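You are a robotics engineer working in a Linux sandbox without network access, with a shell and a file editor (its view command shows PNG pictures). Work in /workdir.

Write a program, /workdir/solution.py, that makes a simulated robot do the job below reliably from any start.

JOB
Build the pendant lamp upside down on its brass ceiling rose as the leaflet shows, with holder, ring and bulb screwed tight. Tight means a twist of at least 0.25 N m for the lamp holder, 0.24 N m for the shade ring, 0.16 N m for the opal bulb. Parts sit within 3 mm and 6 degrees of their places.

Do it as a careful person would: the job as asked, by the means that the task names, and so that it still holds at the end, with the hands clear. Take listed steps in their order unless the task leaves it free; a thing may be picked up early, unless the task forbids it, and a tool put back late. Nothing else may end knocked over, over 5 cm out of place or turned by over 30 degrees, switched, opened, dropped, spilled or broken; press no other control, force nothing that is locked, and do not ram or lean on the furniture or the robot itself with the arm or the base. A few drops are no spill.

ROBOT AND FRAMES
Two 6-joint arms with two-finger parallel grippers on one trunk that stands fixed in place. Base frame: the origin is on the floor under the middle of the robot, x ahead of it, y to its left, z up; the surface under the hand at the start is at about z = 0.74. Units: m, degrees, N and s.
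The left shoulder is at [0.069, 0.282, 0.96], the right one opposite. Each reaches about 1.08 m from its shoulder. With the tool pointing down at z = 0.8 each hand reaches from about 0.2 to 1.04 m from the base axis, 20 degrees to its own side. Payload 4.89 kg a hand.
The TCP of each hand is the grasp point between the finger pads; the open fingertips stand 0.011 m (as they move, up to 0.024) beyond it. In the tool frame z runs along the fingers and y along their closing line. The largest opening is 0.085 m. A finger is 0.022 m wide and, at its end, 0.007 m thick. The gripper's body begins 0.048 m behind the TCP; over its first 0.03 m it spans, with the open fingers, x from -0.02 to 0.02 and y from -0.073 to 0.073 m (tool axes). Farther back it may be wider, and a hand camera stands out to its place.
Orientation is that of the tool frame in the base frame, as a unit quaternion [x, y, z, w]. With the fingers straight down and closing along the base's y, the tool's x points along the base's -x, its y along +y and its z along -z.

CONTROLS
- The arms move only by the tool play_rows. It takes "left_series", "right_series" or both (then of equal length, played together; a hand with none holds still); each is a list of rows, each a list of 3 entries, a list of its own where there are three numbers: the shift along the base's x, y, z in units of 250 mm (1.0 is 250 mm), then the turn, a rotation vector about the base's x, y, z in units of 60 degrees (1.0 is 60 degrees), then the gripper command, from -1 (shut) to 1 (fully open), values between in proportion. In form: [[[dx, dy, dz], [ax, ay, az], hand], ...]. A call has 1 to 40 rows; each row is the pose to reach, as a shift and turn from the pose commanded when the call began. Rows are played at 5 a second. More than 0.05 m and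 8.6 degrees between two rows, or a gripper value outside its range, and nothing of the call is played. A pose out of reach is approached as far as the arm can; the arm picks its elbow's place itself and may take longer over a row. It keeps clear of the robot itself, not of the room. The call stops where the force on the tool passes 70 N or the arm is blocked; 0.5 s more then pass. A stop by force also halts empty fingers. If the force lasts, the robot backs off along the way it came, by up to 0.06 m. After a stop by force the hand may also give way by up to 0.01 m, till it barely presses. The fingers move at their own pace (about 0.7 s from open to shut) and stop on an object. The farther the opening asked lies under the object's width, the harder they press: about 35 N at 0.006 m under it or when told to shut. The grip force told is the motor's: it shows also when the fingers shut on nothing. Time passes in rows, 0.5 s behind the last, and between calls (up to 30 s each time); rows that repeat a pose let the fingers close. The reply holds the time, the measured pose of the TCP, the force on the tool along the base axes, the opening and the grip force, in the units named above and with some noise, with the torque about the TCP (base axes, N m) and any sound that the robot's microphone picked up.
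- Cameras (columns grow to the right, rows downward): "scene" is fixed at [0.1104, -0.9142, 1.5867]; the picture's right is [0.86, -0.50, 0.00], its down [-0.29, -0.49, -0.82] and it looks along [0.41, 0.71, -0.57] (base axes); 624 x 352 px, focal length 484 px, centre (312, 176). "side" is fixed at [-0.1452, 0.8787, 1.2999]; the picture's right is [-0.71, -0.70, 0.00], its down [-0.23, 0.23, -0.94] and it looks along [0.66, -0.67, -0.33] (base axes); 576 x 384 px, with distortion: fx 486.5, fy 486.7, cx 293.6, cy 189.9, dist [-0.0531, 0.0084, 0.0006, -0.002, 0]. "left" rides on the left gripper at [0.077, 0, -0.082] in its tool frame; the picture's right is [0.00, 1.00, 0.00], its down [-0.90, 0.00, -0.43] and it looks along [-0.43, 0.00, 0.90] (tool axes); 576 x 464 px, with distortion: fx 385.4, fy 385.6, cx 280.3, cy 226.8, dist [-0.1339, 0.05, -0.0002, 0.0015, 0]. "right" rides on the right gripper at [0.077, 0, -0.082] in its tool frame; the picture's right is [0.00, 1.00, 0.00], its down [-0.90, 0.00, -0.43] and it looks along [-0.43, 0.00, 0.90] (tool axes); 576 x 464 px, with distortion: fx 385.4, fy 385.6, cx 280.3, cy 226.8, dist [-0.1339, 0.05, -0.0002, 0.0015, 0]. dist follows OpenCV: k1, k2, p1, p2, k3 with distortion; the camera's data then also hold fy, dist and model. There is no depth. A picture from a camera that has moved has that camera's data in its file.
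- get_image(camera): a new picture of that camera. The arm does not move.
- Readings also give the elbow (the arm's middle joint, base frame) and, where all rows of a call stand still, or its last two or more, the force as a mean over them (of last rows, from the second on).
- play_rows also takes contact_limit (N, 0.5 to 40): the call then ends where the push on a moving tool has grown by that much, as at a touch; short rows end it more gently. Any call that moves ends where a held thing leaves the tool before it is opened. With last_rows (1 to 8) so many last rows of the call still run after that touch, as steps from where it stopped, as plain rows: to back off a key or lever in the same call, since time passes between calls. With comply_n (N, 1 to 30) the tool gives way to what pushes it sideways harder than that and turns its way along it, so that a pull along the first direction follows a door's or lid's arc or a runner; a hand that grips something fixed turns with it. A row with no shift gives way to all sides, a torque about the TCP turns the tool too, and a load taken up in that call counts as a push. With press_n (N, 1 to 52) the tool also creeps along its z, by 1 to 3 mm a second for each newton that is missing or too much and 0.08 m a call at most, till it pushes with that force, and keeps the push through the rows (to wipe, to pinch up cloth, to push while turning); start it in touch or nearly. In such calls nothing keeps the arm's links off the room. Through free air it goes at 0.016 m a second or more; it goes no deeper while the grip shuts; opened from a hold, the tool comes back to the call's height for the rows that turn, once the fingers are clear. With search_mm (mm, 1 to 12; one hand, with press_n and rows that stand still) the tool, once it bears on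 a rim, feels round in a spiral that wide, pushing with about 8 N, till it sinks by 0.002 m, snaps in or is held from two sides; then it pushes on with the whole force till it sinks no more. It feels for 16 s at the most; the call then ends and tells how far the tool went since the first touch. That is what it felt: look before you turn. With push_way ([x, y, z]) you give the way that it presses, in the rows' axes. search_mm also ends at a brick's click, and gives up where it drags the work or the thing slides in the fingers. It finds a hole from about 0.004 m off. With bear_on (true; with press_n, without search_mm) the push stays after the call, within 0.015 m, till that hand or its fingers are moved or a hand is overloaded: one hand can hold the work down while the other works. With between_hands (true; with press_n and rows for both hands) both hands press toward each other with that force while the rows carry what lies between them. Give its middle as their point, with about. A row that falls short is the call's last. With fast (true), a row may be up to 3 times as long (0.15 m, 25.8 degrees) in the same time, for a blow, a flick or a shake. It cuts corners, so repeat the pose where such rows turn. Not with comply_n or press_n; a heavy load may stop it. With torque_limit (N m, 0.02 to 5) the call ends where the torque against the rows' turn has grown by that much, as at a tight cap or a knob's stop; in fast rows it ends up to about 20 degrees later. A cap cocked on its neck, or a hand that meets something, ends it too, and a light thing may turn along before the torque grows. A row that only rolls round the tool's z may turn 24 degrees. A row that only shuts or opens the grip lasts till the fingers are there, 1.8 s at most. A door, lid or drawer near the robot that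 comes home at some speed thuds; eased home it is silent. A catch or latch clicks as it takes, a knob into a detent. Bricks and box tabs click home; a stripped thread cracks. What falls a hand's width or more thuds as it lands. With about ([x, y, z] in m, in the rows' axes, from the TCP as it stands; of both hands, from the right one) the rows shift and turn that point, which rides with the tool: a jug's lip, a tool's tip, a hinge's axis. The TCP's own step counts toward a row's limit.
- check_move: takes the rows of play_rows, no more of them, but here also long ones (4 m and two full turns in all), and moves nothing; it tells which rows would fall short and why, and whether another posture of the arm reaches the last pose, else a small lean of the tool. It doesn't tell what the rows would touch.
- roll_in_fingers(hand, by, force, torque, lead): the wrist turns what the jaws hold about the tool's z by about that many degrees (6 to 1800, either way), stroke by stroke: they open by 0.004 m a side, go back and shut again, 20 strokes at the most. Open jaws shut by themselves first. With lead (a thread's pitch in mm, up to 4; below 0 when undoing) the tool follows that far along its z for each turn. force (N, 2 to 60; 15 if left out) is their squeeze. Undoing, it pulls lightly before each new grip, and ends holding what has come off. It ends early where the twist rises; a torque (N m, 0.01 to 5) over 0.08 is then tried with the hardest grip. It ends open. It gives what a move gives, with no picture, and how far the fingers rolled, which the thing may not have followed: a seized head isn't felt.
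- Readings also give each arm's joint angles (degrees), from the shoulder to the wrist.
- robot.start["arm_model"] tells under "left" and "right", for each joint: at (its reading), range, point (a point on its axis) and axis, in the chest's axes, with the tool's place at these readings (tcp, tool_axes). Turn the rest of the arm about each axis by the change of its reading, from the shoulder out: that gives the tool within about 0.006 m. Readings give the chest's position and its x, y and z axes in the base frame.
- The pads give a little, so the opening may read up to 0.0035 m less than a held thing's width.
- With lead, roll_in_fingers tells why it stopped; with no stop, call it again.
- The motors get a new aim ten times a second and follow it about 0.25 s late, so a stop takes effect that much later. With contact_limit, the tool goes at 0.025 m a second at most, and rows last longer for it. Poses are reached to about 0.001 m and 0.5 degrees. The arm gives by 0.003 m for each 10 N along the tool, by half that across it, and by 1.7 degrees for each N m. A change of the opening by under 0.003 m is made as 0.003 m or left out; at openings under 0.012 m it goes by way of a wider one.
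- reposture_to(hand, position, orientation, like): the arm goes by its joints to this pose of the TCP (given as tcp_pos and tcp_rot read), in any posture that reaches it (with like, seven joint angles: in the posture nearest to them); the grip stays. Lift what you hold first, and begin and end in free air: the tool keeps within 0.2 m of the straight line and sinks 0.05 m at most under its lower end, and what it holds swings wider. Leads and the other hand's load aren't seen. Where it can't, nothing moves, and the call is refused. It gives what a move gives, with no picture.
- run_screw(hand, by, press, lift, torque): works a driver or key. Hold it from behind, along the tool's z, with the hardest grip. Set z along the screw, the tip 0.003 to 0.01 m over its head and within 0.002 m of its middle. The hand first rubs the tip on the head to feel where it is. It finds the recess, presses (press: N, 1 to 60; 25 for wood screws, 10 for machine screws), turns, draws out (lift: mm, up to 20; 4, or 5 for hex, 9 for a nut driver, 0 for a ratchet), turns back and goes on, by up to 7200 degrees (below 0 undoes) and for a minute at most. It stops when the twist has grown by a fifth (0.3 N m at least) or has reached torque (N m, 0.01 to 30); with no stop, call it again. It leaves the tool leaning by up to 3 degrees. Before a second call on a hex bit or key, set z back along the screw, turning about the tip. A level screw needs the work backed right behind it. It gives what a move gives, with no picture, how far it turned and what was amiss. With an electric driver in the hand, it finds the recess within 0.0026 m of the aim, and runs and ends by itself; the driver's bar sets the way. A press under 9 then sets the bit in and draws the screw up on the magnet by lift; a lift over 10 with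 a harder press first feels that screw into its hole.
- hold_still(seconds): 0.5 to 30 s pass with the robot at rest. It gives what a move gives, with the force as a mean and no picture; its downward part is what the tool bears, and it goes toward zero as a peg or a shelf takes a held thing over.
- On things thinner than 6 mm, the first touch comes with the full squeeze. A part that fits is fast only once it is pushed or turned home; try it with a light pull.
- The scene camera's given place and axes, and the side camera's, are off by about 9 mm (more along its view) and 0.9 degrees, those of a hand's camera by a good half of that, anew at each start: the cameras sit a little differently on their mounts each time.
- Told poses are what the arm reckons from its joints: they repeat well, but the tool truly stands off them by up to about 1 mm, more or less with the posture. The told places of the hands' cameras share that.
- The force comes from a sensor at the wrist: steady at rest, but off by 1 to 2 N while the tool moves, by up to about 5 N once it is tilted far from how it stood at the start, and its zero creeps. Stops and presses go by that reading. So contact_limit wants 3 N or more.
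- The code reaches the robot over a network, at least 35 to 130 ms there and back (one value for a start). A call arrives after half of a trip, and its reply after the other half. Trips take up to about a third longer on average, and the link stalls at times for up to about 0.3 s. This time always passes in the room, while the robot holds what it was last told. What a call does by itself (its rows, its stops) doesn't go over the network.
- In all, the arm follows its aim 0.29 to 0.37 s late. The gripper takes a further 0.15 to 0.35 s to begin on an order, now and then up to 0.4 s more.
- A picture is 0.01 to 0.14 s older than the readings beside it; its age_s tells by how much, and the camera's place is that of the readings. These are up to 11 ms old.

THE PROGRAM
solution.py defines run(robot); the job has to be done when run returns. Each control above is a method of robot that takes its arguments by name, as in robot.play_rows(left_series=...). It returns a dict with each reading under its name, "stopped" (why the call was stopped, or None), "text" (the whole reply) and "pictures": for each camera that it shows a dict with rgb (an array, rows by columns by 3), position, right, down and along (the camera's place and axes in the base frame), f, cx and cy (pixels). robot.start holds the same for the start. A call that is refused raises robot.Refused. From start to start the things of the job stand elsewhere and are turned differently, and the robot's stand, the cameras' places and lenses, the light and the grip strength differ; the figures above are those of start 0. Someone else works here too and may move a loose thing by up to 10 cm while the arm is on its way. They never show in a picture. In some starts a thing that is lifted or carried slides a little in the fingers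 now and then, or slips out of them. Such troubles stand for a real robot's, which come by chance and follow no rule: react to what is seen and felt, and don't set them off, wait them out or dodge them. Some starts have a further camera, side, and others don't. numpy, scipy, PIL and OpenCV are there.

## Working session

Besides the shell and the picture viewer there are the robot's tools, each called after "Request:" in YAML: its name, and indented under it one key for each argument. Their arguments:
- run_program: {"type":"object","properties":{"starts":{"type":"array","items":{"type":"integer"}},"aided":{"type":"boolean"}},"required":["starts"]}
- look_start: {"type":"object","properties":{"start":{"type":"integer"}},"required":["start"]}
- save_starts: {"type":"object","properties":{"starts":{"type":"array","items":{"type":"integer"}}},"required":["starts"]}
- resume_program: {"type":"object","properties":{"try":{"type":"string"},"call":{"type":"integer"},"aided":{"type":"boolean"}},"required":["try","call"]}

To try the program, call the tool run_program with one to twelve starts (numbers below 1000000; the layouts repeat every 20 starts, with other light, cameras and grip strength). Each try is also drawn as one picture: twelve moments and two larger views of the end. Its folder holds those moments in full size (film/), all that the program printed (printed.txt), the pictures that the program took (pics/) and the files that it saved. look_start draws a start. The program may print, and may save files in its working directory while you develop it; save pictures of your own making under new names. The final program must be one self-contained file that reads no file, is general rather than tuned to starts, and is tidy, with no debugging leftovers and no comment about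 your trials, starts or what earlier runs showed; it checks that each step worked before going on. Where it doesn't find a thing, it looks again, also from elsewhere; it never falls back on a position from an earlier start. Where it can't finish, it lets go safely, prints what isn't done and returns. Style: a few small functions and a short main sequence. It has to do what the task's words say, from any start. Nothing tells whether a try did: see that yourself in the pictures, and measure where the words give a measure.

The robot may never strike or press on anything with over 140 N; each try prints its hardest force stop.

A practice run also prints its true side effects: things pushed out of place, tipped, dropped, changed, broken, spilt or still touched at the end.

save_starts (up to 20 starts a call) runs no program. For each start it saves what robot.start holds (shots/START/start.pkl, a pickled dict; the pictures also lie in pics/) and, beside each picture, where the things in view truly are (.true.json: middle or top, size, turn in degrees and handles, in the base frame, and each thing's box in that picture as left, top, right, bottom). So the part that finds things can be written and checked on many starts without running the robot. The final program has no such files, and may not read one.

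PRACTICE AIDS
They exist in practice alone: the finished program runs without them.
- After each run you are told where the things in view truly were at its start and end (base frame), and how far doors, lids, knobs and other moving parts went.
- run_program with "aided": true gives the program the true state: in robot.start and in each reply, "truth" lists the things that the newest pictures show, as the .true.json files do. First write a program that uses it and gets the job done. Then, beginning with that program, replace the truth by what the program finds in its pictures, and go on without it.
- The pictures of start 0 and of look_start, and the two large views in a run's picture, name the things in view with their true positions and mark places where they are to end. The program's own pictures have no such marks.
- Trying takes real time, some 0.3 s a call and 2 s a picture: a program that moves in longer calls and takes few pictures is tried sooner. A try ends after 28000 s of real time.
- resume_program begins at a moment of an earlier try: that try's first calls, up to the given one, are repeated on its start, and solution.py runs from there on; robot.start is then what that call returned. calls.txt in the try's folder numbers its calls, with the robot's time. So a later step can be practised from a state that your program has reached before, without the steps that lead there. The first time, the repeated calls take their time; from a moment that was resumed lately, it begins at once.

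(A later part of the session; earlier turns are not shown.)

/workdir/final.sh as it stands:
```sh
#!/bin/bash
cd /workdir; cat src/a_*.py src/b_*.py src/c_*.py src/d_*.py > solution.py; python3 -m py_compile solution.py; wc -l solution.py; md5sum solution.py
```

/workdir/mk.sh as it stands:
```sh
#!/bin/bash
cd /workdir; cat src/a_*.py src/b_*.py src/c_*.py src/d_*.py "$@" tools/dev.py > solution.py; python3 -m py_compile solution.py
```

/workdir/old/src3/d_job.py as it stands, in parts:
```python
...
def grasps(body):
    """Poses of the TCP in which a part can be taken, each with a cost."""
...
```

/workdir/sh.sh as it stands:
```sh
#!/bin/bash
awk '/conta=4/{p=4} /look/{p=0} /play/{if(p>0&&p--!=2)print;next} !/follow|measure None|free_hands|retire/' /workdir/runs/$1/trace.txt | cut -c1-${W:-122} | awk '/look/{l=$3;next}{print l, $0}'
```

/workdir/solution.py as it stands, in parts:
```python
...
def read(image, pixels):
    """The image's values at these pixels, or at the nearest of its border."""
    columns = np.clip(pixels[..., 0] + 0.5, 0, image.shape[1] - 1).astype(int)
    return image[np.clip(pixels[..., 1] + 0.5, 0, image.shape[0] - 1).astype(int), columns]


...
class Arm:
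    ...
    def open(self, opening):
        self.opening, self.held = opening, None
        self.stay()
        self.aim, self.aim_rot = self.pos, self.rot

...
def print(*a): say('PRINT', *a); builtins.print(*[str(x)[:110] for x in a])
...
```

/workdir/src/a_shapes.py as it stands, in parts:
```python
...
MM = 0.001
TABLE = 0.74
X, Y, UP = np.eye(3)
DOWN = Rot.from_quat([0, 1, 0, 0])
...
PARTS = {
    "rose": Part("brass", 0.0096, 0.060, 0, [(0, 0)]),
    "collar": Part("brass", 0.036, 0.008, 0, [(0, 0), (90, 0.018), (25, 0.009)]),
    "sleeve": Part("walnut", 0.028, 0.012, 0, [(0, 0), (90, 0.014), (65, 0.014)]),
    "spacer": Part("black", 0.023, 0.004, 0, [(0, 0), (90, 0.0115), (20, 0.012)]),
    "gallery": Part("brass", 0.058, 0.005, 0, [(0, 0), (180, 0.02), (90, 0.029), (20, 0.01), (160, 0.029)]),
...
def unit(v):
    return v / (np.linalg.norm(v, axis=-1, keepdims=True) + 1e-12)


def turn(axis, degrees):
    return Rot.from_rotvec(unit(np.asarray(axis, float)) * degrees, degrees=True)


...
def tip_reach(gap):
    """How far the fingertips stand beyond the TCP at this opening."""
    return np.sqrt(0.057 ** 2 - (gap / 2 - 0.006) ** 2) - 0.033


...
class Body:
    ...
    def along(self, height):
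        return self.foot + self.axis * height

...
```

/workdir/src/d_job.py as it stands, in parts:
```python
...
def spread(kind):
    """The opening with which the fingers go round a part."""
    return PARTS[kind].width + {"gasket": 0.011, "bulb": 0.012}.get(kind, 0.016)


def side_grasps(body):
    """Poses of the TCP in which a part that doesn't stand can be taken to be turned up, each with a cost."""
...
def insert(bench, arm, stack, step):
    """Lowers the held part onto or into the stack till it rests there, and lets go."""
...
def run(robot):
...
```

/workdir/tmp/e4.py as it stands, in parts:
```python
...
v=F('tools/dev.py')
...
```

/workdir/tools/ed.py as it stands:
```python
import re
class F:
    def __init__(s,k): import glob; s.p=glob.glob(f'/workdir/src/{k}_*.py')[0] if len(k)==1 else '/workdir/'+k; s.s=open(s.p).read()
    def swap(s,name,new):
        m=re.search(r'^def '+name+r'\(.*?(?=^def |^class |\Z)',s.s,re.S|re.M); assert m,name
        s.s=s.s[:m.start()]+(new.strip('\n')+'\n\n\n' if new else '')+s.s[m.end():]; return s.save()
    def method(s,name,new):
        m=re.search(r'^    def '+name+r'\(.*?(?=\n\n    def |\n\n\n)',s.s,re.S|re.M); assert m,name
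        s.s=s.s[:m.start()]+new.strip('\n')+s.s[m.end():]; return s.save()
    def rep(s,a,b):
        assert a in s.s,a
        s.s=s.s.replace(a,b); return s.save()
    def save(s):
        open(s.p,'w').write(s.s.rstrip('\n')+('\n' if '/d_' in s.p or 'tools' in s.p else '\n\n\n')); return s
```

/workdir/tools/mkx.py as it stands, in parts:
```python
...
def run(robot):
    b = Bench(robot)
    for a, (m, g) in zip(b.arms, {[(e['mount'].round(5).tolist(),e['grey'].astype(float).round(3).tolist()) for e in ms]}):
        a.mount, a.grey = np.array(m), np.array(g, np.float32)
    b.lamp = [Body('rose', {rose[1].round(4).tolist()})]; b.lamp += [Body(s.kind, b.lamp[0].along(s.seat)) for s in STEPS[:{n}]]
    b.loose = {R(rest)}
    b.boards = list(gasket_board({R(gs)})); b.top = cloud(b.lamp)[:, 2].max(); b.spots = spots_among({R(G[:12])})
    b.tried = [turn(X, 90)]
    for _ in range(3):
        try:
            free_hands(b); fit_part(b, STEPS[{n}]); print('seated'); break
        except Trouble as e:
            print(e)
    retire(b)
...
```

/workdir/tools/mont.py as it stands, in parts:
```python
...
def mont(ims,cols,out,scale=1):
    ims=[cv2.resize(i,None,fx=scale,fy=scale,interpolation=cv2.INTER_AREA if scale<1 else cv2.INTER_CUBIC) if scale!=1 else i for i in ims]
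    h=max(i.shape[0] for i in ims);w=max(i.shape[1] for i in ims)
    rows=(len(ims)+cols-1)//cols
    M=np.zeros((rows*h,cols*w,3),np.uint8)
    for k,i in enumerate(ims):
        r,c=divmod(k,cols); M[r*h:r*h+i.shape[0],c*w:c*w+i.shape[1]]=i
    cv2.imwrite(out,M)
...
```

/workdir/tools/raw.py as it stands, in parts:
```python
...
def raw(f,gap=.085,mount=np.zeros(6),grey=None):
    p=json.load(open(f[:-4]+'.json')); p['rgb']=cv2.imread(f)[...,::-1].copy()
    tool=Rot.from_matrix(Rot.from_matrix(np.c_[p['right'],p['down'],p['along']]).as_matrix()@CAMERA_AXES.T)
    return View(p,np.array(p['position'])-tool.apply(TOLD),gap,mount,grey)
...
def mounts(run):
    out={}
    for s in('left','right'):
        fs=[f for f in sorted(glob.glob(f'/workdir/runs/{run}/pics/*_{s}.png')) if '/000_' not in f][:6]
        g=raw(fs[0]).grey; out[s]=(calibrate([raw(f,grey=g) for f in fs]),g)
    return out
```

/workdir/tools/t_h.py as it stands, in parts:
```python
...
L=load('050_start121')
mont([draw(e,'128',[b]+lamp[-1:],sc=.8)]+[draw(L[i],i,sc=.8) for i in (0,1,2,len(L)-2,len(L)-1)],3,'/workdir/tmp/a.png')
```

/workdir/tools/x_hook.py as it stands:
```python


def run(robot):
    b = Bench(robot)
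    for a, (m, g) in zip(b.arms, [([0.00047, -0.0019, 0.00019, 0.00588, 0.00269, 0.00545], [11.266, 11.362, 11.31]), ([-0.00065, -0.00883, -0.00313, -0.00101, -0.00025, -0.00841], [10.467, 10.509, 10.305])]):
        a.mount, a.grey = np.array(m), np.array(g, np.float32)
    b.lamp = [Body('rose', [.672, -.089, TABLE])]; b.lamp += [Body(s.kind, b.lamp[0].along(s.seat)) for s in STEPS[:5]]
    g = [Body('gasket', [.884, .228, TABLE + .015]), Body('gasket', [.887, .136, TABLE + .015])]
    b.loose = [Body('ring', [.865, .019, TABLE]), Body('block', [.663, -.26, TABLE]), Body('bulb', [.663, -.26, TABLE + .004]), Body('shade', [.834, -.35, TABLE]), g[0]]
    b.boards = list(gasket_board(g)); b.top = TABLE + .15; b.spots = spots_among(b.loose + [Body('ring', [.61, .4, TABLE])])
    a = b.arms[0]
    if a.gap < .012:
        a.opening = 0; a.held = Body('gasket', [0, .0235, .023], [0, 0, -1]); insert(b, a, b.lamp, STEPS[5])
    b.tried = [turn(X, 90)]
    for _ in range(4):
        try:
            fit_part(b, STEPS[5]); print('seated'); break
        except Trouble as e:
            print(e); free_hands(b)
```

```bash
cd /workdir && python3 - <<'E'
import sys; sys.path.insert(0,'tools')
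from ed import F
d=F('d')
d.swap('top_grasps','''
def top_grasps(body):
    """The same for a standing part."""
    part, slant = PARTS[body.kind], turn(np.cross(UP, body.axis), body.tilt)
    for lean, yaw, side in product(LEANS, range(0, 360, 15), {part.off_axis, -part.off_axis}):
        rot = slant * turn(UP, yaw) * turn(Y, lean) * DOWN
        tips = body.along(part.tips + 0.008 * abs(np.sin(np.radians(lean)))) + rot.apply(Y * side)
        yield tips - rot.apply(UP) * tip_reach(part.width), rot, abs(lean) / 5 - 200 * rot.apply(Y * side)[2]


def gasket_grasps(body):
    """The same for a gasket: by its wall, at its high side, as square to it as there is room for the fingertips."""
    part, slants = PARTS[body.kind], np.arange(body.tilt, -1, -12)
    for slant, lean, yaw, side in product(slants, LEANS, range(0, 360, 15), {part.off_axis, -part.off_axis}):
        rot, askew = turn(np.cross(UP, body.axis), slant) * turn(UP, yaw) * turn(Y, lean) * DOWN, body.tilt - slant
        outward = unit(np.cross(body.axis, np.cross(rot.apply(Y), body.axis))) * side
        tips = body.along(part.tips) + outward - UP * askew * 0.1 * MM
        lowest = tips[2] - abs(rot.as_matrix()[2, :2]) @ [0.011, spread(body.kind) / 2 + 0.007]
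        cost = abs(lean) + askew / 8 + max(slant - 35, 0) / 3 - 200 * outward[2]
        yield tips - rot.apply(UP) * tip_reach(part.width), rot, cost + 1500 * max(TABLE - 2 * MM - lowest, 0)
''')
d.rep('''    for pos, rot, cost in top_grasps(body) if body.tilt < 35 or PARTS[body.kind].off_axis else side_grasps(body):
''','''    grasps = top_grasps if body.tilt < 35 or body.kind == "shade" else side_grasps
    for pos, rot, cost in gasket_grasps(body) if body.kind == "gasket" else grasps(body):
''')
F('a').rep('''REVERSIBLE = ("collar", "sleeve", "spacer", "ring")
''','''REVERSIBLE = ("collar", "sleeve", "spacer", "ring")
LEANS = (0, -6, -12, -18, -26, 12, 24)
''')
E
sed -i 's/range(4)/range(7)/' tools/x_hook.py; sed -i 's/range(3)/range(7)/' tools/mkx.py; ./mk.sh tools/x_hook.py; awk 'length>120' src/*
```

```text
(no output)
```

Request:
resume_program:
  try: "038_start102"
  call: 375
  aided: true

```text
start 102: the program ran to its end; ended at 902 s after 90 calls; force stops 0; side effects: none; picture: runs/053_start102/film.png
truly, at the start (base frame, m): brass ceiling rose middle [0.674, -0.086, 0.789], turned 144.0 degrees; brass collar middle [0.61, 0.134, 0.748], turned -145.0 degrees; walnut sleeve middle [0.76, 0.263, 0.757], turned -13.0 degrees; knurled spacer middle [0.711, 0.205, 0.747], turned 9.0 degrees; brass gallery middle [0.769, 0.402, 0.75], turned -70.0 degrees; shade gasket middle [0.884, 0.228, 0.757], turned -88.0 degrees; shade gasket middle [0.887, 0.136, 0.757], turned -88.0 degrees; green glass shade middle [0.834, -0.35, 0.764], turned 135.0 degrees; lamp holder middle [0.767, 0.07, 0.768], turned 41.0 degrees; shade ring middle [0.865, 0.019, 0.747], turned -170.0 degrees; opal bulb middle [0.835, -0.104, 0.761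], turned -4.0 degrees; bulb holder middle [0.665, -0.26, 0.752], turned -90.0 degrees
truly, at the end (base frame, m): brass ceiling rose middle [0.674, -0.085, 0.789], turned 124.0 degrees; brass collar middle [0.674, -0.086, 0.77], turned 171.0 degrees; walnut sleeve middle [0.674, -0.086, 0.795], turned -43.0 degrees; knurled spacer middle [0.674, -0.086, 0.819], turned -19.0 degrees; brass gallery middle [0.674, -0.086, 0.836], turned -134.0 degrees; shade gasket middle [0.884, 0.228, 0.757], turned -88.0 degrees; shade gasket middle [0.674, -0.084, 0.856], turned -145.0 degrees; green glass shade middle [0.834, -0.35, 0.764], turned 135.0 degrees; lamp holder middle [0.674, -0.085, 0.857], turned 7.0 degrees; shade ring middle [0.865, 0.019, 0.747], turned -170.0 degrees; opal bulb middle [0.663, -0.26, 0.78], turned 135.0 degrees; bulb holder middle [0.663, -0.259, 0.752], turned -90.0 degrees; gasket holder middle [0.885, 0.182, 0.747], turned -88.0 degrees; pendant leaflet middle [1.082, 0.043, 0.873], turned -86.0 degrees
the right arm stopped in row 9 (right hand): the held thing left the tool; the commanded pose is now the measu
the left arm stopped in row 5 (left hand): the held thing left the tool; the commanded pose is now the measure
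seated
```

```bash
cd /workdir; W=112 ./sh.sh 053_start102 | head -32; grep -n 'left the tool' runs/045_start128/trace.txt | cut -c1-40 | tail -2; python3 tools/mkx.py 045_start128 5 669 && ./mk.sh tools/x_res.py
```

```text
 0 >> fit_part gasket
0 680   measure <gasket [668.7 -92.4 136.2] ax [-0.49 -0.63  0.6 ] s0.92> 0.94
0 680 >> pick gasket
0 680   plan <gasket [668.7 -92.4 136.2] ax [-0.49 -0.63  0.6 ] s0.92> right cost 4.6 [-44.   4.  29.] [  0.5  -59
1 697   recognise <gasket [668.4 -92.2 136.2] ax [-0.49 -0.63  0.6 ] s0.94> 0.96
1 704     play 10 conta=4 r [672.5 -91.5 912.8] tilt 28.8 F [ 1.9 -0.6  1.3] T 0.08 gap 19.2 0.1 w -59.5  
1 705     play 11  r [672.6 -91.5 913. ] tilt 28.8 F [ 2.1 -0.3  1.8] T 0.08 gap 10.4 27.8 w -59.5  
1 708     play 13  r [672.2 -91.2 972.9] tilt 28.8 F [ 1.9 -0.3  0.3] T 0.06 gap 10.4 27.5 w -59.6  
1 708 >> insert right gasket
1 710 PRINT the right arm stopped in row 9 (right hand): the held thing left the tool; the commanded pose is now t
1 712 >> fit_part gasket
7 767   site [0. 0. 0.] <rose [673.6 -85.    0. ] s0.00> {'gasket': 375, 'ring': 217, 'block': 175, 'bulb': 175, '
7 767 >> pick gasket
7 767   plan <gasket [665.4 219.    0.5] ax [0.03 0.01 1.  ] s1.00> left cost 1.3 [15.  2.  0.] [ 0.52 19.08]
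8 782   recognise <gasket [664.  219.6   0.5] ax [0.03 0.   1.  ] s0.75> 0.91
8 787     play 40 conta=4 l [658.5 242.5 764.8] tilt 1.9 F [-0.5 -1.   0.1] T 0.02 gap 19.2 0.1 w 18.9 stop 6 (lef
8 788     play 41  l [658.5 242.5 764.9] tilt 2.0 F [-0.2 -0.6  0.1] T 0.02 gap 10.0 27.7 w 18.9  
8 791     play 43  l [659.  241.9 824.6] tilt 1.8 F [ 0.   0.  -0.7] T -0.01 gap 0.0 21.5 w 19.0 stop 5 (left): th
8 791 PRINT the left arm stopped in row 5 (left hand): the held thing left the tool; the commanded pose is now the
8 793 >> fit_part gasket
14 852   site [0. 0. 0.] <rose [673.8 -85.2   0. ] s0.00> {'gasket': 375, 'ring': 216, 'block': 175, 'bulb': 175, '
14 852 >> pick gasket
14 852   plan <gasket [668.8 226.8  -2.6] ax [-0.   -0.03  1.  ] s1.00> right cost 4.4 [75. -2.  0.] [ 0.76 36.05]
15 872   recognise <gasket [668.6 226.3   0. ] s0.88> 0.88
15 880     play 73 conta=4 r [645.8 231.9 763.9] tilt 0.1 F [ 0.1 -1.6  0.9] T -0.03 gap 19.2 0.0 w 35.7  
15 882     play 74  r [645.8 232.  764. ] tilt 0.1 F [ 0.3 -1.4  0.7] T -0.03 gap 10.0 27.9 w 35.7  
15 885     play 76  r [645.6 231.9 823.7] tilt 0.1 F [ 0.  -1.  -0.5] T -0.04 gap 10.0 28.3 w 35.7  
15 885 >> insert right gasket
16 891   hold <gasket [673.8 -84.9 159.8] ax [0. 0. 1.] s0.91> 0
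16 896     play 85 conta=4 r [666.7 -63.5 908.8] tilt 0.3 F [-0.2 -1.4  1.9] T -0.02 gap 10.0 27.9 w 0.5 stop 4 (ri
16 898     play 86  r [666.7 -63.5 908.8] tilt 0.3 F [ 0.2 -1.4  0.3] T -0.02 gap 15.9 0.1 w 0.5  
16 900     play 88  r [673.5 -85.3 935.1] tilt 0.3 F [-0.2 -1.1  0.5] T -0.03 gap 60.0 0.0 w 0.2  
497:669     play 372  l [656.1 109.3 929
498:669 PRINT Trouble: the left arm stop
```

Request:
resume_program:
  try: "045_start128"
  call: 373
  aided: true

```text
start 128: the program ran to its end; ended at 772 s after 47 calls; force stops 0; side effects: none; picture: runs/054_start128/film.png
truly, at the start (base frame, m): brass ceiling rose middle [0.798, -0.011, 0.789], turned 102.0 degrees; brass collar middle [0.523, 0.237, 0.748], turned 150.0 degrees; walnut sleeve middle [0.501, 0.135, 0.757], turned 43.0 degrees; knurled spacer middle [0.571, 0.419, 0.747], turned -37.0 degrees; brass gallery middle [0.556, 0.009, 0.75], turned 42.0 degrees; shade gasket middle [0.671, 0.257, 0.757], turned -124.0 degrees; shade gasket middle [0.62, 0.181, 0.757], turned -124.0 degrees; green glass shade middle [0.732, -0.197, 0.764], turned 69.0 degrees; lamp holder middle [0.656, -0.04, 0.768], turned 152.0 degrees; shade ring middle [0.532, -0.091, 0.747], turned -80.0 degrees; opal bulb middle [0.499, -0.172, 0.761], turned 34.0 degrees; gasket holder middle [0.646, 0.219, 0.747], turned -124.0 degrees; bulb holder middle [0.565, -0.21, 0.752], turned -90.0 degrees
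truly, at the end (base frame, m): brass ceiling rose middle [0.798, -0.008, 0.789], turned 77.0 degrees; brass collar middle [0.798, -0.008, 0.77], turned 156.0 degrees; walnut sleeve middle [0.798, -0.007, 0.795], turned -6.0 degrees; knurled spacer middle [0.797, -0.007, 0.819], turned -149.0 degrees; brass gallery middle [0.798, -0.007, 0.836], turned 27.0 degrees; shade gasket middle [0.672, 0.259, 0.757], turned -123.0 degrees; shade gasket middle [0.797, -0.008, 0.856], turned -100.0 degrees; green glass shade middle [0.732, -0.197, 0.764], turned 69.0 degrees; lamp holder middle [0.798, -0.008, 0.857], turned 126.0 degrees; shade ring middle [0.532, -0.091, 0.747], turned -80.0 degrees; opal bulb middle [0.565, -0.21, 0.781], turned 128.0 degrees; bulb holder middle [0.565, -0.21, 0.752], turned -90.0 degrees
seated
```

```bash
cd /workdir; cp -r src old/src12; ./final.sh; awk 'length>120' solution.py; python3 - <<'E'
import ast,collections,re
s=open('/workdir/solution.py').read(); t=ast.parse(s)
names=[n.name for n in ast.walk(t) if isinstance(n,(ast.FunctionDef,ast.ClassDef))]+[x.id for n in t.body if isinstance(n,ast.Assign) for x in ast.walk(n.targets[0]) if isinstance(x,ast.Name)]+['chain','permutations','product']
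print('unused',[n for n in names if len(re.findall(r'\b'+n+r'\b',s))<2]); print(re.findall(r'truth|open\(["\']|pickle|import os',s))
E
sed -n '/^def fit_part/,/^def free_hands/p' solution.py
```

```text
1254 solution.py
797f064cdf3ee56526393613edaef541  solution.py
unused []
[]
def fit_part(bench, step):
    """One step of the leaflet, checked with the camera. A second try first sees how far the first has come."""
    body = inspect(bench, step)[1] if bench.tried else None
    if body is None or body.foot[2] > TABLE + step.rest + 2.5 * MM or body.tilt > 25:
        if body:  # it hangs at the mouth and is taken up again
            bench.take_stock([[body]], -1)
        else:
            bench.search(step.kind)
            make_room(bench, step)
            if step.kind == "bulb":
                stand_bulb(bench)
        arm = fetch(bench, step.kind, bench.lamp[0].along(step.mouth + 0.03))
        try:
            insert(bench, arm, bench.lamp, step)
        finally:
            bench.top = max(bench.top, TABLE + step.mouth + Body(step.kind, UP).height)
    if step.twist:
        screw(bench, step)
    arm, body = inspect(bench, step)
    if step.kind == "gasket" and body and body.foot[2] > TABLE + step.seat + 2 * MM and body.tilt < 33:
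        press_home(bench, arm, body, step)
        body = inspect(bench, step)[1]
    need(body and body.foot[2] < TABLE + step.seat + 2.5 * MM, f"the {step.kind} isn't on its seat")
    bench.lamp.append(Body(step.kind, bench.lamp[0].along(step.seat)))
    bench.top = cloud(bench.lamp)[:, 2].max()


def free_hands(bench):
```

Request:
run_program:
  starts: [132,133,134,135,136,137,138,139,140,141]

```text
start 132: the program ran to its end; ended at 1192 s after 696 calls; force stops 0; side effects: none; picture: runs/055_start132/film.png
truly, at the start (base frame, m): brass ceiling rose middle [0.812, -0.08, 0.789], turned -115.0 degrees; brass collar middle [0.551, 0.163, 0.748], turned -62.0 degrees; walnut sleeve middle [0.634, 0.024, 0.757], turned -57.0 degrees; knurled spacer middle [0.579, 0.224, 0.747], turned 92.0 degrees; brass gallery middle [0.642, -0.1, 0.75], turned 143.0 degrees; shade gasket middle [0.83, 0.207, 0.757], turned -112.0 degrees; shade gasket middle [0.796, 0.122, 0.757], turned -112.0 degrees; green glass shade middle [0.845, -0.362, 0.764], turned 62.0 degrees; lamp holder middle [0.547, -0.084, 0.768], turned 87.0 degrees; shade ring middle [0.662, 0.108, 0.747], turned 128.0 degrees; opal bulb middle [0.566, -0.215, 0.76], turned -93.0 degrees; bulb holder middle [0.615, -0.31, 0.752], turned -90.0 degrees
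truly, at the end (base frame, m): brass ceiling rose middle [0.747, -0.08, 0.789], turned -177.0 degrees; brass collar middle [0.747, -0.08, 0.77], turned -129.0 degrees; walnut sleeve middle [0.746, -0.08, 0.795], turned -139.0 degrees; knurled spacer middle [0.746, -0.08, 0.819], turned 9.0 degrees; brass gallery middle [0.746, -0.08, 0.836], turned 84.0 degrees; shade gasket middle [0.746, -0.08, 0.864], turned 159.0 degrees; shade gasket middle [0.748, -0.08, 0.856], turned 174.0 degrees; green glass shade middle [0.745, -0.079, 0.882], turned 3.0 degrees; lamp holder middle [0.747, -0.08, 0.857], turned 11.0 degrees; shade ring middle [0.747, -0.08, 0.873], turned 88.0 degrees; opal bulb middle [0.747, -0.08, 0.904], turned 173.0 degrees; bulb holder middle [0.615, -0.311, 0.752], turned -90.0 degrees
The lamp is built.

start 133: the program ran to its end; ended at 1211 s after 766 calls; force stops 0; side effects: none; picture: runs/055_start133/film.png
truly, at the start (base frame, m): brass ceiling rose middle [0.748, -0.024, 0.789], turned 123.0 degrees; brass collar middle [0.757, 0.093, 0.748], turned 95.0 degrees; walnut sleeve middle [0.611, 0.251, 0.757], turned -146.0 degrees; knurled spacer middle [0.641, 0.114, 0.747], turned 176.0 degrees; brass gallery middle [0.716, 0.35, 0.75], turned -87.0 degrees; shade gasket middle [0.914, 0.222, 0.757], turned -82.0 degrees; shade gasket middle [0.926, 0.131, 0.757], turned -82.0 degrees; green glass shade middle [0.85, -0.302, 0.764], turned -10.0 degrees; lamp holder middle [0.723, 0.255, 0.768], turned -80.0 degrees; shade ring middle [0.618, -0.09, 0.747], turned 1.0 degrees; opal bulb middle [0.628, -0.188, 0.761], turned -136.0 degrees; bulb holder middle [0.665, -0.31, 0.752], turned -90.0 degrees
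truly, at the end (base frame, m): brass ceiling rose middle [0.739, -0.039, 0.789], turned 40.0 degrees; brass collar middle [0.739, -0.039, 0.77], turned -1.0 degrees; walnut sleeve middle [0.74, -0.039, 0.795], turned 130.0 degrees; knurled spacer middle [0.739, -0.039, 0.819], turned 63.0 degrees; brass gallery middle [0.739, -0.038, 0.836], turned -161.0 degrees; shade gasket middle [0.74, -0.039, 0.864], turned 167.0 degrees; shade gasket middle [0.74, -0.04, 0.856], turned 176.0 degrees; green glass shade middle [0.738, -0.039, 0.882], turned -50.0 degrees; lamp holder middle [0.739, -0.039, 0.857], turned 162.0 degrees; shade ring middle [0.739, -0.039, 0.873], turned -38.0 degrees; opal bulb middle [0.739, -0.039, 0.904], turned -173.0 degrees; bulb holder middle [0.664, -0.31, 0.752], turned -90.0 degrees
Trouble: the left arm stopped in row 6 (left hand): the held thing left the tool; the commanded pose is now the measured one.
The lamp is built.

start 134: the program ran to its end; ended at 2038 s after 794 calls; force stops 0; side effects: none; picture: runs/055_start134/film.png
truly, at the start (base frame, m): brass ceiling rose middle [0.8, -0.007, 0.789], turned 2.0 degrees; brass collar middle [0.598, 0.125, 0.748], turned 112.0 degrees; walnut sleeve middle [0.605, -0.174, 0.757], turned -152.0 degrees; knurled spacer middle [0.65, 0.23, 0.747], turned -61.0 degrees; brass gallery middle [0.581, 0.23, 0.75], turned 108.0 degrees; shade gasket middle [0.835, 0.205, 0.757], turned -110.0 degrees; shade gasket middle [0.805, 0.118, 0.757], turned -110.0 degrees; green glass shade middle [0.826, -0.268, 0.764], turned 92.0 degrees; lamp holder middle [0.691, 0.082, 0.768], turned -117.0 degrees; shade ring middle [0.684, -0.152, 0.747], turned 108.0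 degrees; opal bulb middle [0.684, -0.034, 0.761], turned 72.0 degrees; bulb holder middle [0.615, -0.31, 0.752], turned -90.0 degrees
truly, at the end (base frame, m): brass ceiling rose middle [0.796, -0.01, 0.789], turned -9.0 degrees; brass collar middle [0.796, -0.01, 0.77], turned 96.0 degrees; walnut sleeve middle [0.797, -0.01, 0.795], turned -148.0 degrees; knurled spacer middle [0.796, -0.009, 0.819], turned -100.0 degrees; brass gallery middle [0.796, -0.009, 0.836], turned 97.0 degrees; shade gasket middle [0.797, -0.009, 0.864], turned -24.0 degrees; shade gasket middle [0.797, -0.01, 0.856], turned -114.0 degrees; green glass shade middle [0.796, -0.009, 0.882], turned 115.0 degrees; lamp holder middle [0.796, -0.01, 0.857], turned -139.0 degrees; shade ring middle [0.684, -0.152, 0.747], turned 108.0 degrees; opal bulb middle [0.616, -0.312, 0.78], turned 130.0 degrees; bulb holder middle [0.616, -0.312, 0.752], turned -95.0 degrees
Trouble: the fingers didn't get hold of the gasket.
Trouble: the fingers didn't get hold of the gasket.
Trouble: the fingers didn't get hold of the gasket.
Trouble: the fingers didn't get hold of the gasket.
Trouble: the fingers didn't get hold of the gasket.
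Trouble: the fingers didn't get hold of the gasket.
Trouble: the fingers didn't get hold of the gasket.
Trouble: the fingers didn't get hold of the gasket.
Trouble: the fingers didn't get hold of the gasket.
Trouble: the fingers didn't get hold of the gasket.
Trouble: the fingers didn't get hold of the gasket.
Trouble: the fingers didn't get hold of the gasket.
Trouble: the fingers didn't get hold of the gasket.
Trouble: the fingers didn't get hold of the gasket.
Trouble: the gasket isn't on its seat.
Not fitted: gasket, ring, bulb.

start 135: the program ran to its end; ended at 1188 s after 667 calls; force stops 0; side effects: none; picture: runs/055_start135/film.png
truly, at the start (base frame, m): brass ceiling rose middle [0.736, -0.03, 0.789], turned 107.0 degrees; brass collar middle [0.853, 0.086, 0.748], turned 46.0 degrees; walnut sleeve middle [0.603, 0.333, 0.757], turned 94.0 degrees; knurled spacer middle [0.588, 0.064, 0.747], turned -135.0 degrees; brass gallery middle [0.632, 0.264, 0.75], turned 165.0 degrees; shade gasket middle [0.838, 0.263, 0.757], turned -115.0 degrees; shade gasket middle [0.8, 0.179, 0.757], turned -115.0 degrees; green glass shade middle [0.793, -0.249, 0.764], turned -7.0 degrees; lamp holder middle [0.549, 0.169, 0.768], turned 5.0 degrees; shade ring middle [0.865, -0.082, 0.747], turned 17.0 degrees; opal bulb middle [0.624, -0.165, 0.761], turned -46.0 degrees; bulb holder middle [0.615, -0.26, 0.752], turned -90.0 degrees
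truly, at the end (base frame, m): brass ceiling rose middle [0.709, -0.031, 0.789], turned 53.0 degrees; brass collar middle [0.709, -0.031, 0.77], turned -16.0 degrees; walnut sleeve middle [0.709, -0.031, 0.795], turned -25.0 degrees; knurled spacer middle [0.708, -0.031, 0.819], turned 178.0 degrees; brass gallery middle [0.709, -0.031, 0.836], turned 90.0 degrees; shade gasket middle [0.708, -0.031, 0.864], turned -178.0 degrees; shade gasket middle [0.707, -0.03, 0.856], turned 180.0 degrees; green glass shade middle [0.707, -0.031, 0.882], turned -31.0 degrees; lamp holder middle [0.709, -0.031, 0.857], turned -71.0 degrees; shade ring middle [0.709, -0.031, 0.873], turned -52.0 degrees; opal bulb middle [0.709, -0.031, 0.904], turned 113.0 degrees; bulb holder middle [0.615, -0.26, 0.752], turned -90.0 degrees
The lamp is built.

start 136: the program ran to its end; ended at 1111 s after 632 calls; force stops 0; side effects: none; picture: runs/055_start136/film.png
truly, at the start (base frame, m): brass ceiling rose middle [0.688, 0.103, 0.789], turned 97.0 degrees; brass collar middle [0.65, 0.202, 0.748], turned 174.0 degrees; walnut sleeve middle [0.595, 0.353, 0.757], turned -63.0 degrees; knurled spacer middle [0.703, 0.208, 0.747], turned 162.0 degrees; brass gallery middle [0.513, 0.364, 0.75], turned 37.0 degrees; shade gasket middle [0.809, 0.373, 0.757], turned -93.0 degrees; shade gasket middle [0.804, 0.281, 0.757], turned -93.0 degrees; green glass shade middle [0.737, -0.151, 0.764], turned -139.0 degrees; lamp holder middle [0.53, 0.214, 0.768], turned 148.0 degrees; shade ring middle [0.539, 0.05, 0.747], turned -7.0 degrees; opal bulb middle [0.571, -0.081, 0.761], turned -128.0 degrees; bulb holder middle [0.565, -0.16, 0.752], turned -90.0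 degrees
truly, at the end (base frame, m): brass ceiling rose middle [0.702, 0.032, 0.789], turned 47.0 degrees; brass collar middle [0.702, 0.032, 0.77], turned 119.0 degrees; walnut sleeve middle [0.702, 0.032, 0.795], turned -118.0 degrees; knurled spacer middle [0.702, 0.032, 0.819], turned 97.0 degrees; brass gallery middle [0.702, 0.032, 0.836], turned -50.0 degrees; shade gasket middle [0.702, 0.032, 0.864], turned -174.0 degrees; shade gasket middle [0.702, 0.032, 0.856], turned -168.0 degrees; green glass shade middle [0.702, 0.032, 0.882], turned 166.0 degrees; lamp holder middle [0.702, 0.032, 0.857], turned 76.0 degrees; shade ring middle [0.702, 0.032, 0.873], turned -64.0 degrees; opal bulb middle [0.702, 0.032, 0.904], turned 175.0 degrees
The lamp is built.

start 137: the program ran to its end; ended at 1151 s after 627 calls; force stops 0; side effects: none; picture: runs/055_start137/film.png
truly, at the start (base frame, m): brass ceiling rose middle [0.694, -0.058, 0.789], turned -68.0 degrees; brass collar middle [0.68, 0.135, 0.748], turned 150.0 degrees; walnut sleeve middle [0.615, 0.089, 0.757], turned 3.0 degrees; knurled spacer middle [0.549, -0.015, 0.747], turned -49.0 degrees; brass gallery middle [0.805, 0.259, 0.75], turned 132.0 degrees; shade gasket middle [0.846, 0.139, 0.757], turned -97.0 degrees; shade gasket middle [0.834, 0.048, 0.757], turned -97.0 degrees; green glass shade middle [0.803, -0.417, 0.764], turned 93.0 degrees; lamp holder middle [0.609, 0.217, 0.768], turned 34.0 degrees; shade ring middle [0.618, -0.219, 0.747], turned -144.0 degrees; opal bulb middle [0.766, -0.249, 0.761], turned -155.0 degrees; bulb holder middle [0.615, -0.36, 0.752], turned -90.0 degrees
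truly, at the end (base frame, m): brass ceiling rose middle [0.683, -0.041, 0.789], turned -154.0 degrees; brass collar middle [0.683, -0.041, 0.77], turned 46.0 degrees; walnut sleeve middle [0.683, -0.041, 0.795], turned -103.0 degrees; knurled spacer middle [0.683, -0.041, 0.819], turned -144.0 degrees; brass gallery middle [0.684, -0.04, 0.836], turned 15.0 degrees; shade gasket middle [0.683, -0.041, 0.864], turned 147.0 degrees; shade gasket middle [0.684, -0.042, 0.856], turned 152.0 degrees; green glass shade middle [0.682, -0.039, 0.882], turned 34.0 degrees; lamp holder middle [0.683, -0.041, 0.857], turned -100.0 degrees; shade ring middle [0.683, -0.041, 0.873], turned 142.0 degrees; opal bulb middle [0.683, -0.041, 0.904], turned -155.0 degrees; bulb holder middle [0.614, -0.36, 0.752], turned -90.0 degrees
The lamp is built.

start 138: the program ran to its end; ended at 1169 s after 660 calls; force stops 0; side effects: none; picture: runs/055_start138/film.png
truly, at the start (base frame, m): brass ceiling rose middle [0.844, -0.084, 0.789], turned -42.0 degrees; brass collar middle [0.677, -0.174, 0.748], turned -130.0 degrees; walnut sleeve middle [0.83, 0.133, 0.757], turned 56.0 degrees; knurled spacer middle [0.758, 0.201, 0.747], turned -138.0 degrees; brass gallery middle [0.705, -0.076, 0.75], turned 64.0 degrees; shade gasket middle [0.934, 0.158, 0.757], turned -93.0 degrees; shade gasket middle [0.929, 0.066, 0.757], turned -93.0 degrees; green glass shade middle [0.875, -0.337, 0.764], turned 11.0 degrees; lamp holder middle [0.793, 0.058, 0.768], turned 28.0 degrees; shade ring middle [0.611, -0.088, 0.747], turned 135.0 degrees; opal bulb middle [0.687, -0.518, 0.761], turned -176.0 degrees; bulb holder middle [0.665, -0.36, 0.752],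 turned -90.0 degrees
truly, at the end (base frame, m): brass ceiling rose middle [0.793, -0.05, 0.789], turned -105.0 degrees; brass collar middle [0.794, -0.049, 0.77], turned 171.0 degrees; walnut sleeve middle [0.793, -0.049, 0.795], turned -70.0 degrees; knurled spacer middle [0.793, -0.05, 0.819], turned 105.0 degrees; brass gallery middle [0.793, -0.05, 0.836], turned 5.0 degrees; shade gasket middle [0.794, -0.049, 0.864], turned 179.0 degrees; shade gasket middle [0.793, -0.049, 0.856], turned -109.0 degrees; green glass shade middle [0.793, -0.051, 0.882], turned -24.0 degrees; lamp holder middle [0.793, -0.05, 0.857], turned -64.0 degrees; shade ring middle [0.793, -0.05, 0.873], turned 74.0 degrees; opal bulb middle [0.793, -0.05, 0.904], turned 156.0 degrees; bulb holder middle [0.665, -0.36, 0.752], turned -90.0 degrees
The lamp is built.

start 139: the program ran to its end; ended at 1122 s after 636 calls; force stops 0; side effects: none; picture: runs/055_start139/film.png
truly, at the start (base frame, m): brass ceiling rose middle [0.734, -0.111, 0.789], turned -157.0 degrees; brass collar middle [0.555, 0.126, 0.748], turned 108.0 degrees; walnut sleeve middle [0.559, 0.056, 0.757], turned 97.0 degrees; knurled spacer middle [0.723, 0.28, 0.747], turned -63.0 degrees; brass gallery middle [0.644, 0.113, 0.75], turned -70.0 degrees; shade gasket middle [0.801, 0.157, 0.757], turned -104.0 degrees; shade gasket middle [0.779, 0.068, 0.757], turned -104.0 degrees; green glass shade middle [0.814, -0.308, 0.764], turned -6.0 degrees; lamp holder middle [0.521, 0.337, 0.768], turned 179.0 degrees; shade ring middle [0.544, -0.202, 0.747], turned 94.0 degrees; opal bulb middle [0.628, -0.406, 0.761], turned 117.0 degrees; bulb holder middle [0.565, -0.31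, 0.752], turned -90.0 degrees
truly, at the end (base frame, m): brass ceiling rose middle [0.719, -0.087, 0.789], turned 91.0 degrees; brass collar middle [0.718, -0.087, 0.77], turned 16.0 degrees; walnut sleeve middle [0.719, -0.087, 0.795], turned -45.0 degrees; knurled spacer middle [0.718, -0.087, 0.819], turned 109.0 degrees; brass gallery middle [0.719, -0.087, 0.836], turned 162.0 degrees; shade gasket middle [0.719, -0.087, 0.864], turned 141.0 degrees; shade gasket middle [0.718, -0.087, 0.856], turned 135.0 degrees; green glass shade middle [0.718, -0.086, 0.882], turned -95.0 degrees; lamp holder middle [0.719, -0.087, 0.857], turned 19.0 degrees; shade ring middle [0.719, -0.087, 0.873], turned 4.0 degrees; opal bulb middle [0.719, -0.087, 0.904], turned -178.0 degrees; bulb holder middle [0.563, -0.31, 0.752], turned -90.0 degrees
The lamp is built.

start 140: the program ran to its end; ended at 1786 s after 942 calls; force stops 0; side effects: none; picture: runs/055_start140/film.png
truly, at the start (base frame, m): brass ceiling rose middle [0.707, -0.062, 0.789], turned -17.0 degrees; brass collar middle [0.547, 0.011, 0.748], turned 63.0 degrees; walnut sleeve middle [0.785, 0.295, 0.757], turned -116.0 degrees; knurled spacer middle [0.641, 0.339, 0.747], turned -71.0 degrees; brass gallery middle [0.633, 0.101, 0.75], turned -91.0 degrees; shade gasket middle [0.793, 0.187, 0.757], turned -110.0 degrees; shade gasket middle [0.761, 0.101, 0.757], turned -110.0 degrees; green glass shade middle [0.734, -0.273, 0.764], turned -11.0 degrees; lamp holder middle [0.59, 0.266, 0.768], turned 88.0 degrees; shade ring middle [0.532, 0.115, 0.747], turned -116.0 degrees; opal bulb middle [0.535, -0.22, 0.761], turned -105.0 degrees; bulb holder middle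 [0.565, -0.31, 0.752], turned -90.0 degrees; gasket holder middle [0.777, 0.144, 0.747], turned -110.0 degrees
truly, at the end (base frame, m): brass ceiling rose middle [0.705, -0.065, 0.789], turned -36.0 degrees; brass collar middle [0.706, -0.064, 0.77], turned 23.0 degrees; walnut sleeve middle [0.705, -0.065, 0.795], turned -160.0 degrees; knurled spacer middle [0.705, -0.065, 0.819], turned -159.0 degrees; brass gallery middle [0.705, -0.065, 0.836], turned -124.0 degrees; shade gasket middle [0.793, 0.187, 0.757], turned -110.0 degrees; shade gasket middle [0.761, 0.101, 0.757], turned -110.0 degrees; green glass shade middle [0.734, -0.273, 0.764], turned -11.0 degrees; lamp holder middle [0.705, -0.065, 0.857], turned 32.0 degrees; shade ring middle [0.532, 0.115, 0.747], turned -116.0 degrees; opal bulb middle [0.564, -0.31, 0.781], turned 177.0 degrees; bulb holder middle [0.564, -0.31, 0.752], turned -90.0 degrees
Trouble: the holder isn't on its seat.
Trouble: the holder isn't where it seems to be.
Trouble: the holder isn't on its thread.
Trouble: the holder isn't on its thread.
Trouble: the holder is nowhere to be seen.
Trouble: the holder isn't on its thread.
Trouble: the right hand met something on its way down.
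Trouble: the right hand met something on its way down.
Not fitted: holder, gasket, shade, gasket, ring, bulb.

start 141: the program ran to its end; ended at 1079 s after 629 calls; force stops 0; side effects: none; picture: runs/055_start141/film.png
truly, at the start (base frame, m): brass ceiling rose middle [0.748, 0.065, 0.789], turned 67.0 degrees; brass collar middle [0.709, 0.181, 0.748], turned 116.0 degrees; walnut sleeve middle [0.577, 0.1, 0.757], turned -1.0 degrees; knurled spacer middle [0.967, 0.188, 0.747], turned 82.0 degrees; brass gallery middle [0.875, 0.101, 0.75], turned 177.0 degrees; shade gasket middle [0.832, 0.311, 0.757], turned -79.0 degrees; shade gasket middle [0.85, 0.221, 0.757], turned -79.0 degrees; green glass shade middle [0.863, -0.184, 0.764], turned -56.0 degrees; lamp holder middle [0.706, 0.28, 0.768], turned -166.0 degrees; shade ring middle [0.608, -0.118, 0.747], turned -9.0 degrees; opal bulb middle [0.677, -0.164, 0.761], turned 158.0 degrees; bulb holder middle [0.665, -0.26, 0.752], turned -90.0 degrees
truly, at the end (base frame, m): brass ceiling rose middle [0.743, 0.085, 0.789], turned -31.0 degrees; brass collar middle [0.743, 0.086, 0.77], turned 48.0 degrees; walnut sleeve middle [0.743, 0.085, 0.795], turned -84.0 degrees; knurled spacer middle [0.743, 0.086, 0.819], turned -7.0 degrees; brass gallery middle [0.743, 0.085, 0.836], turned 72.0 degrees; shade gasket middle [0.744, 0.085, 0.864], turned 172.0 degrees; shade gasket middle [0.743, 0.084, 0.856], turned 148.0 degrees; green glass shade middle [0.743, 0.086, 0.882], turned -158.0 degrees; lamp holder middle [0.743, 0.085, 0.857], turned 57.0 degrees; shade ring middle [0.743, 0.085, 0.873], turned -77.0 degrees; opal bulb middle [0.743, 0.085, 0.904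], turned -170.0 degrees; bulb holder middle [0.665, -0.26, 0.752], turned -90.0 degrees
The lamp is built.
```

```bash
cd /workdir; cat tools/raw.py; ls runs/055_start134/pics | grep png | wc -l; ls runs/055_start140/pics | grep png | wc -l; ls runs/055_start140/pics | head -8; nproc
```

```text
# views and mounts from the saved pictures of a run without a log
import sys; sys.path.insert(0,'/workdir/tools')
from ov import *
import json
def raw(f,gap=.085,mount=np.zeros(6),grey=None):
    p=json.load(open(f[:-4]+'.json')); p['rgb']=cv2.imread(f)[...,::-1].copy()
    tool=Rot.from_matrix(Rot.from_matrix(np.c_[p['right'],p['down'],p['along']]).as_matrix()@CAMERA_AXES.T)
    return View(p,np.array(p['position'])-tool.apply(TOLD),gap,mount,grey)
TOLD=CAMERA_AT
def mounts(run):
    out={}
    for s in('left','right'):
        fs=[f for f in sorted(glob.glob(f'/workdir/runs/{run}/pics/*_{s}.png')) if '/000_' not in f][:6]
        g=raw(fs[0]).grey; out[s]=(calibrate([raw(f,grey=g) for f in fs]),g)
    return out
124
288
000_left.json
000_left.png
000_right.json
000_right.png
000_scene.json
000_scene.png
000_side.json
000_side.png
2
```

```bash
cd /workdir; cat > tools/t_r.py <<'E'
import sys; sys.path.insert(0,'/workdir/tools')
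from raw import *
for run,n in(('055_start134',62),('055_start140',48)):
    fs=[f for f in sorted(glob.glob(f'/workdir/runs/{run}/pics/*.png')) if '/000_' not in f]
    print(run,' '.join(f"{f.split('/')[-1][:5]}:{raw(f).tcp[2]*1000:.0f}" for f in fs[24:n]))
    m=mounts(run); pickle.dump(m,open(f'/workdir/tmp/{run}.pkl','wb')); print({k:((v[0]*1000).round(1),v[1]) for k,v in m.items()})
E
python3 tools/t_r.py
```

```text
055_start134 157_r:869 163_l:810 176_l:882 184_l:869 188_l:815 193_l:819 214_l:854 221_l:854 240_l:816 253_l:878 262_l:876 266_l:852 279_l:914 282_l:907 291_l:920 308_l:920 322_l:920 339_l:920 356_l:920 371_l:919 393_l:920 398_l:814 411_l:920 414_l:920 416_l:921 423_l:818 437_l:920 439_l:920 442_l:920 446_l:817 459_l:920 462_l:920 464_l:920 470_l:817 484_l:920 486_l:920 488_l:920 494_r:817
{'left': (array([ 2.7, -0.5, -7.4,  8.1, -0.5, -0.9]), array([10.234213, 10.186534,  9.999981], dtype=float32)), 'right': (array([ 2. , -1.7,  0.7,  4.3,  2.7, -3.8]), array([10.665706, 10.68617 , 10.412949], dtype=float32))}
055_start140 148_l:809 152_l:1092 154_l:1092 156_l:1091 160_l:809 173_l:882 182_r:869 188_l:815 201_l:878 213_r:875 219_l:851 228_l:914 232_l:909 243_r:918 260_r:920 277_r:919 292_r:919 309_r:919 321_r:919 344_r:919 346_r:919 348_r:919 352_r:919 354_r:919
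{'left': (array([-0.6,  5.8, -0. ,  5.8, 12.9, -5.1]), array([10.649016, 10.514626, 10.251559], dtype=float32)), 'right': (array([ 1.2, -6.2,  0.8, -7.4, -4.7,  6.3]), array([10.136414, 10.098691,  9.825203], dtype=float32))}
```

```bash
cd /workdir && cat > tools/t_r.py <<'E'
import sys; sys.path.insert(0,'/workdir/tools')
from raw import *
def P(run,n):
    f=glob.glob(f'/workdir/runs/{run}/pics/{n:03d}_*.png')[0]; im=cv2.imread(f)[::-1,::-1].copy(); cv2.putText(im,f'{run[-3:]} {n}',(5,455),0,.6,(0,255,255)); return cv2.resize(im,None,fx=.8,fy=.8,interpolation=cv2.INTER_AREA)
mont([P('055_start134',n) for n in (393,398,423)]+[P('055_start140',n) for n in (321,344,346)],3,'/workdir/tmp/a.png')
E
python3 tools/t_r.py
```

```text
(no output)
```

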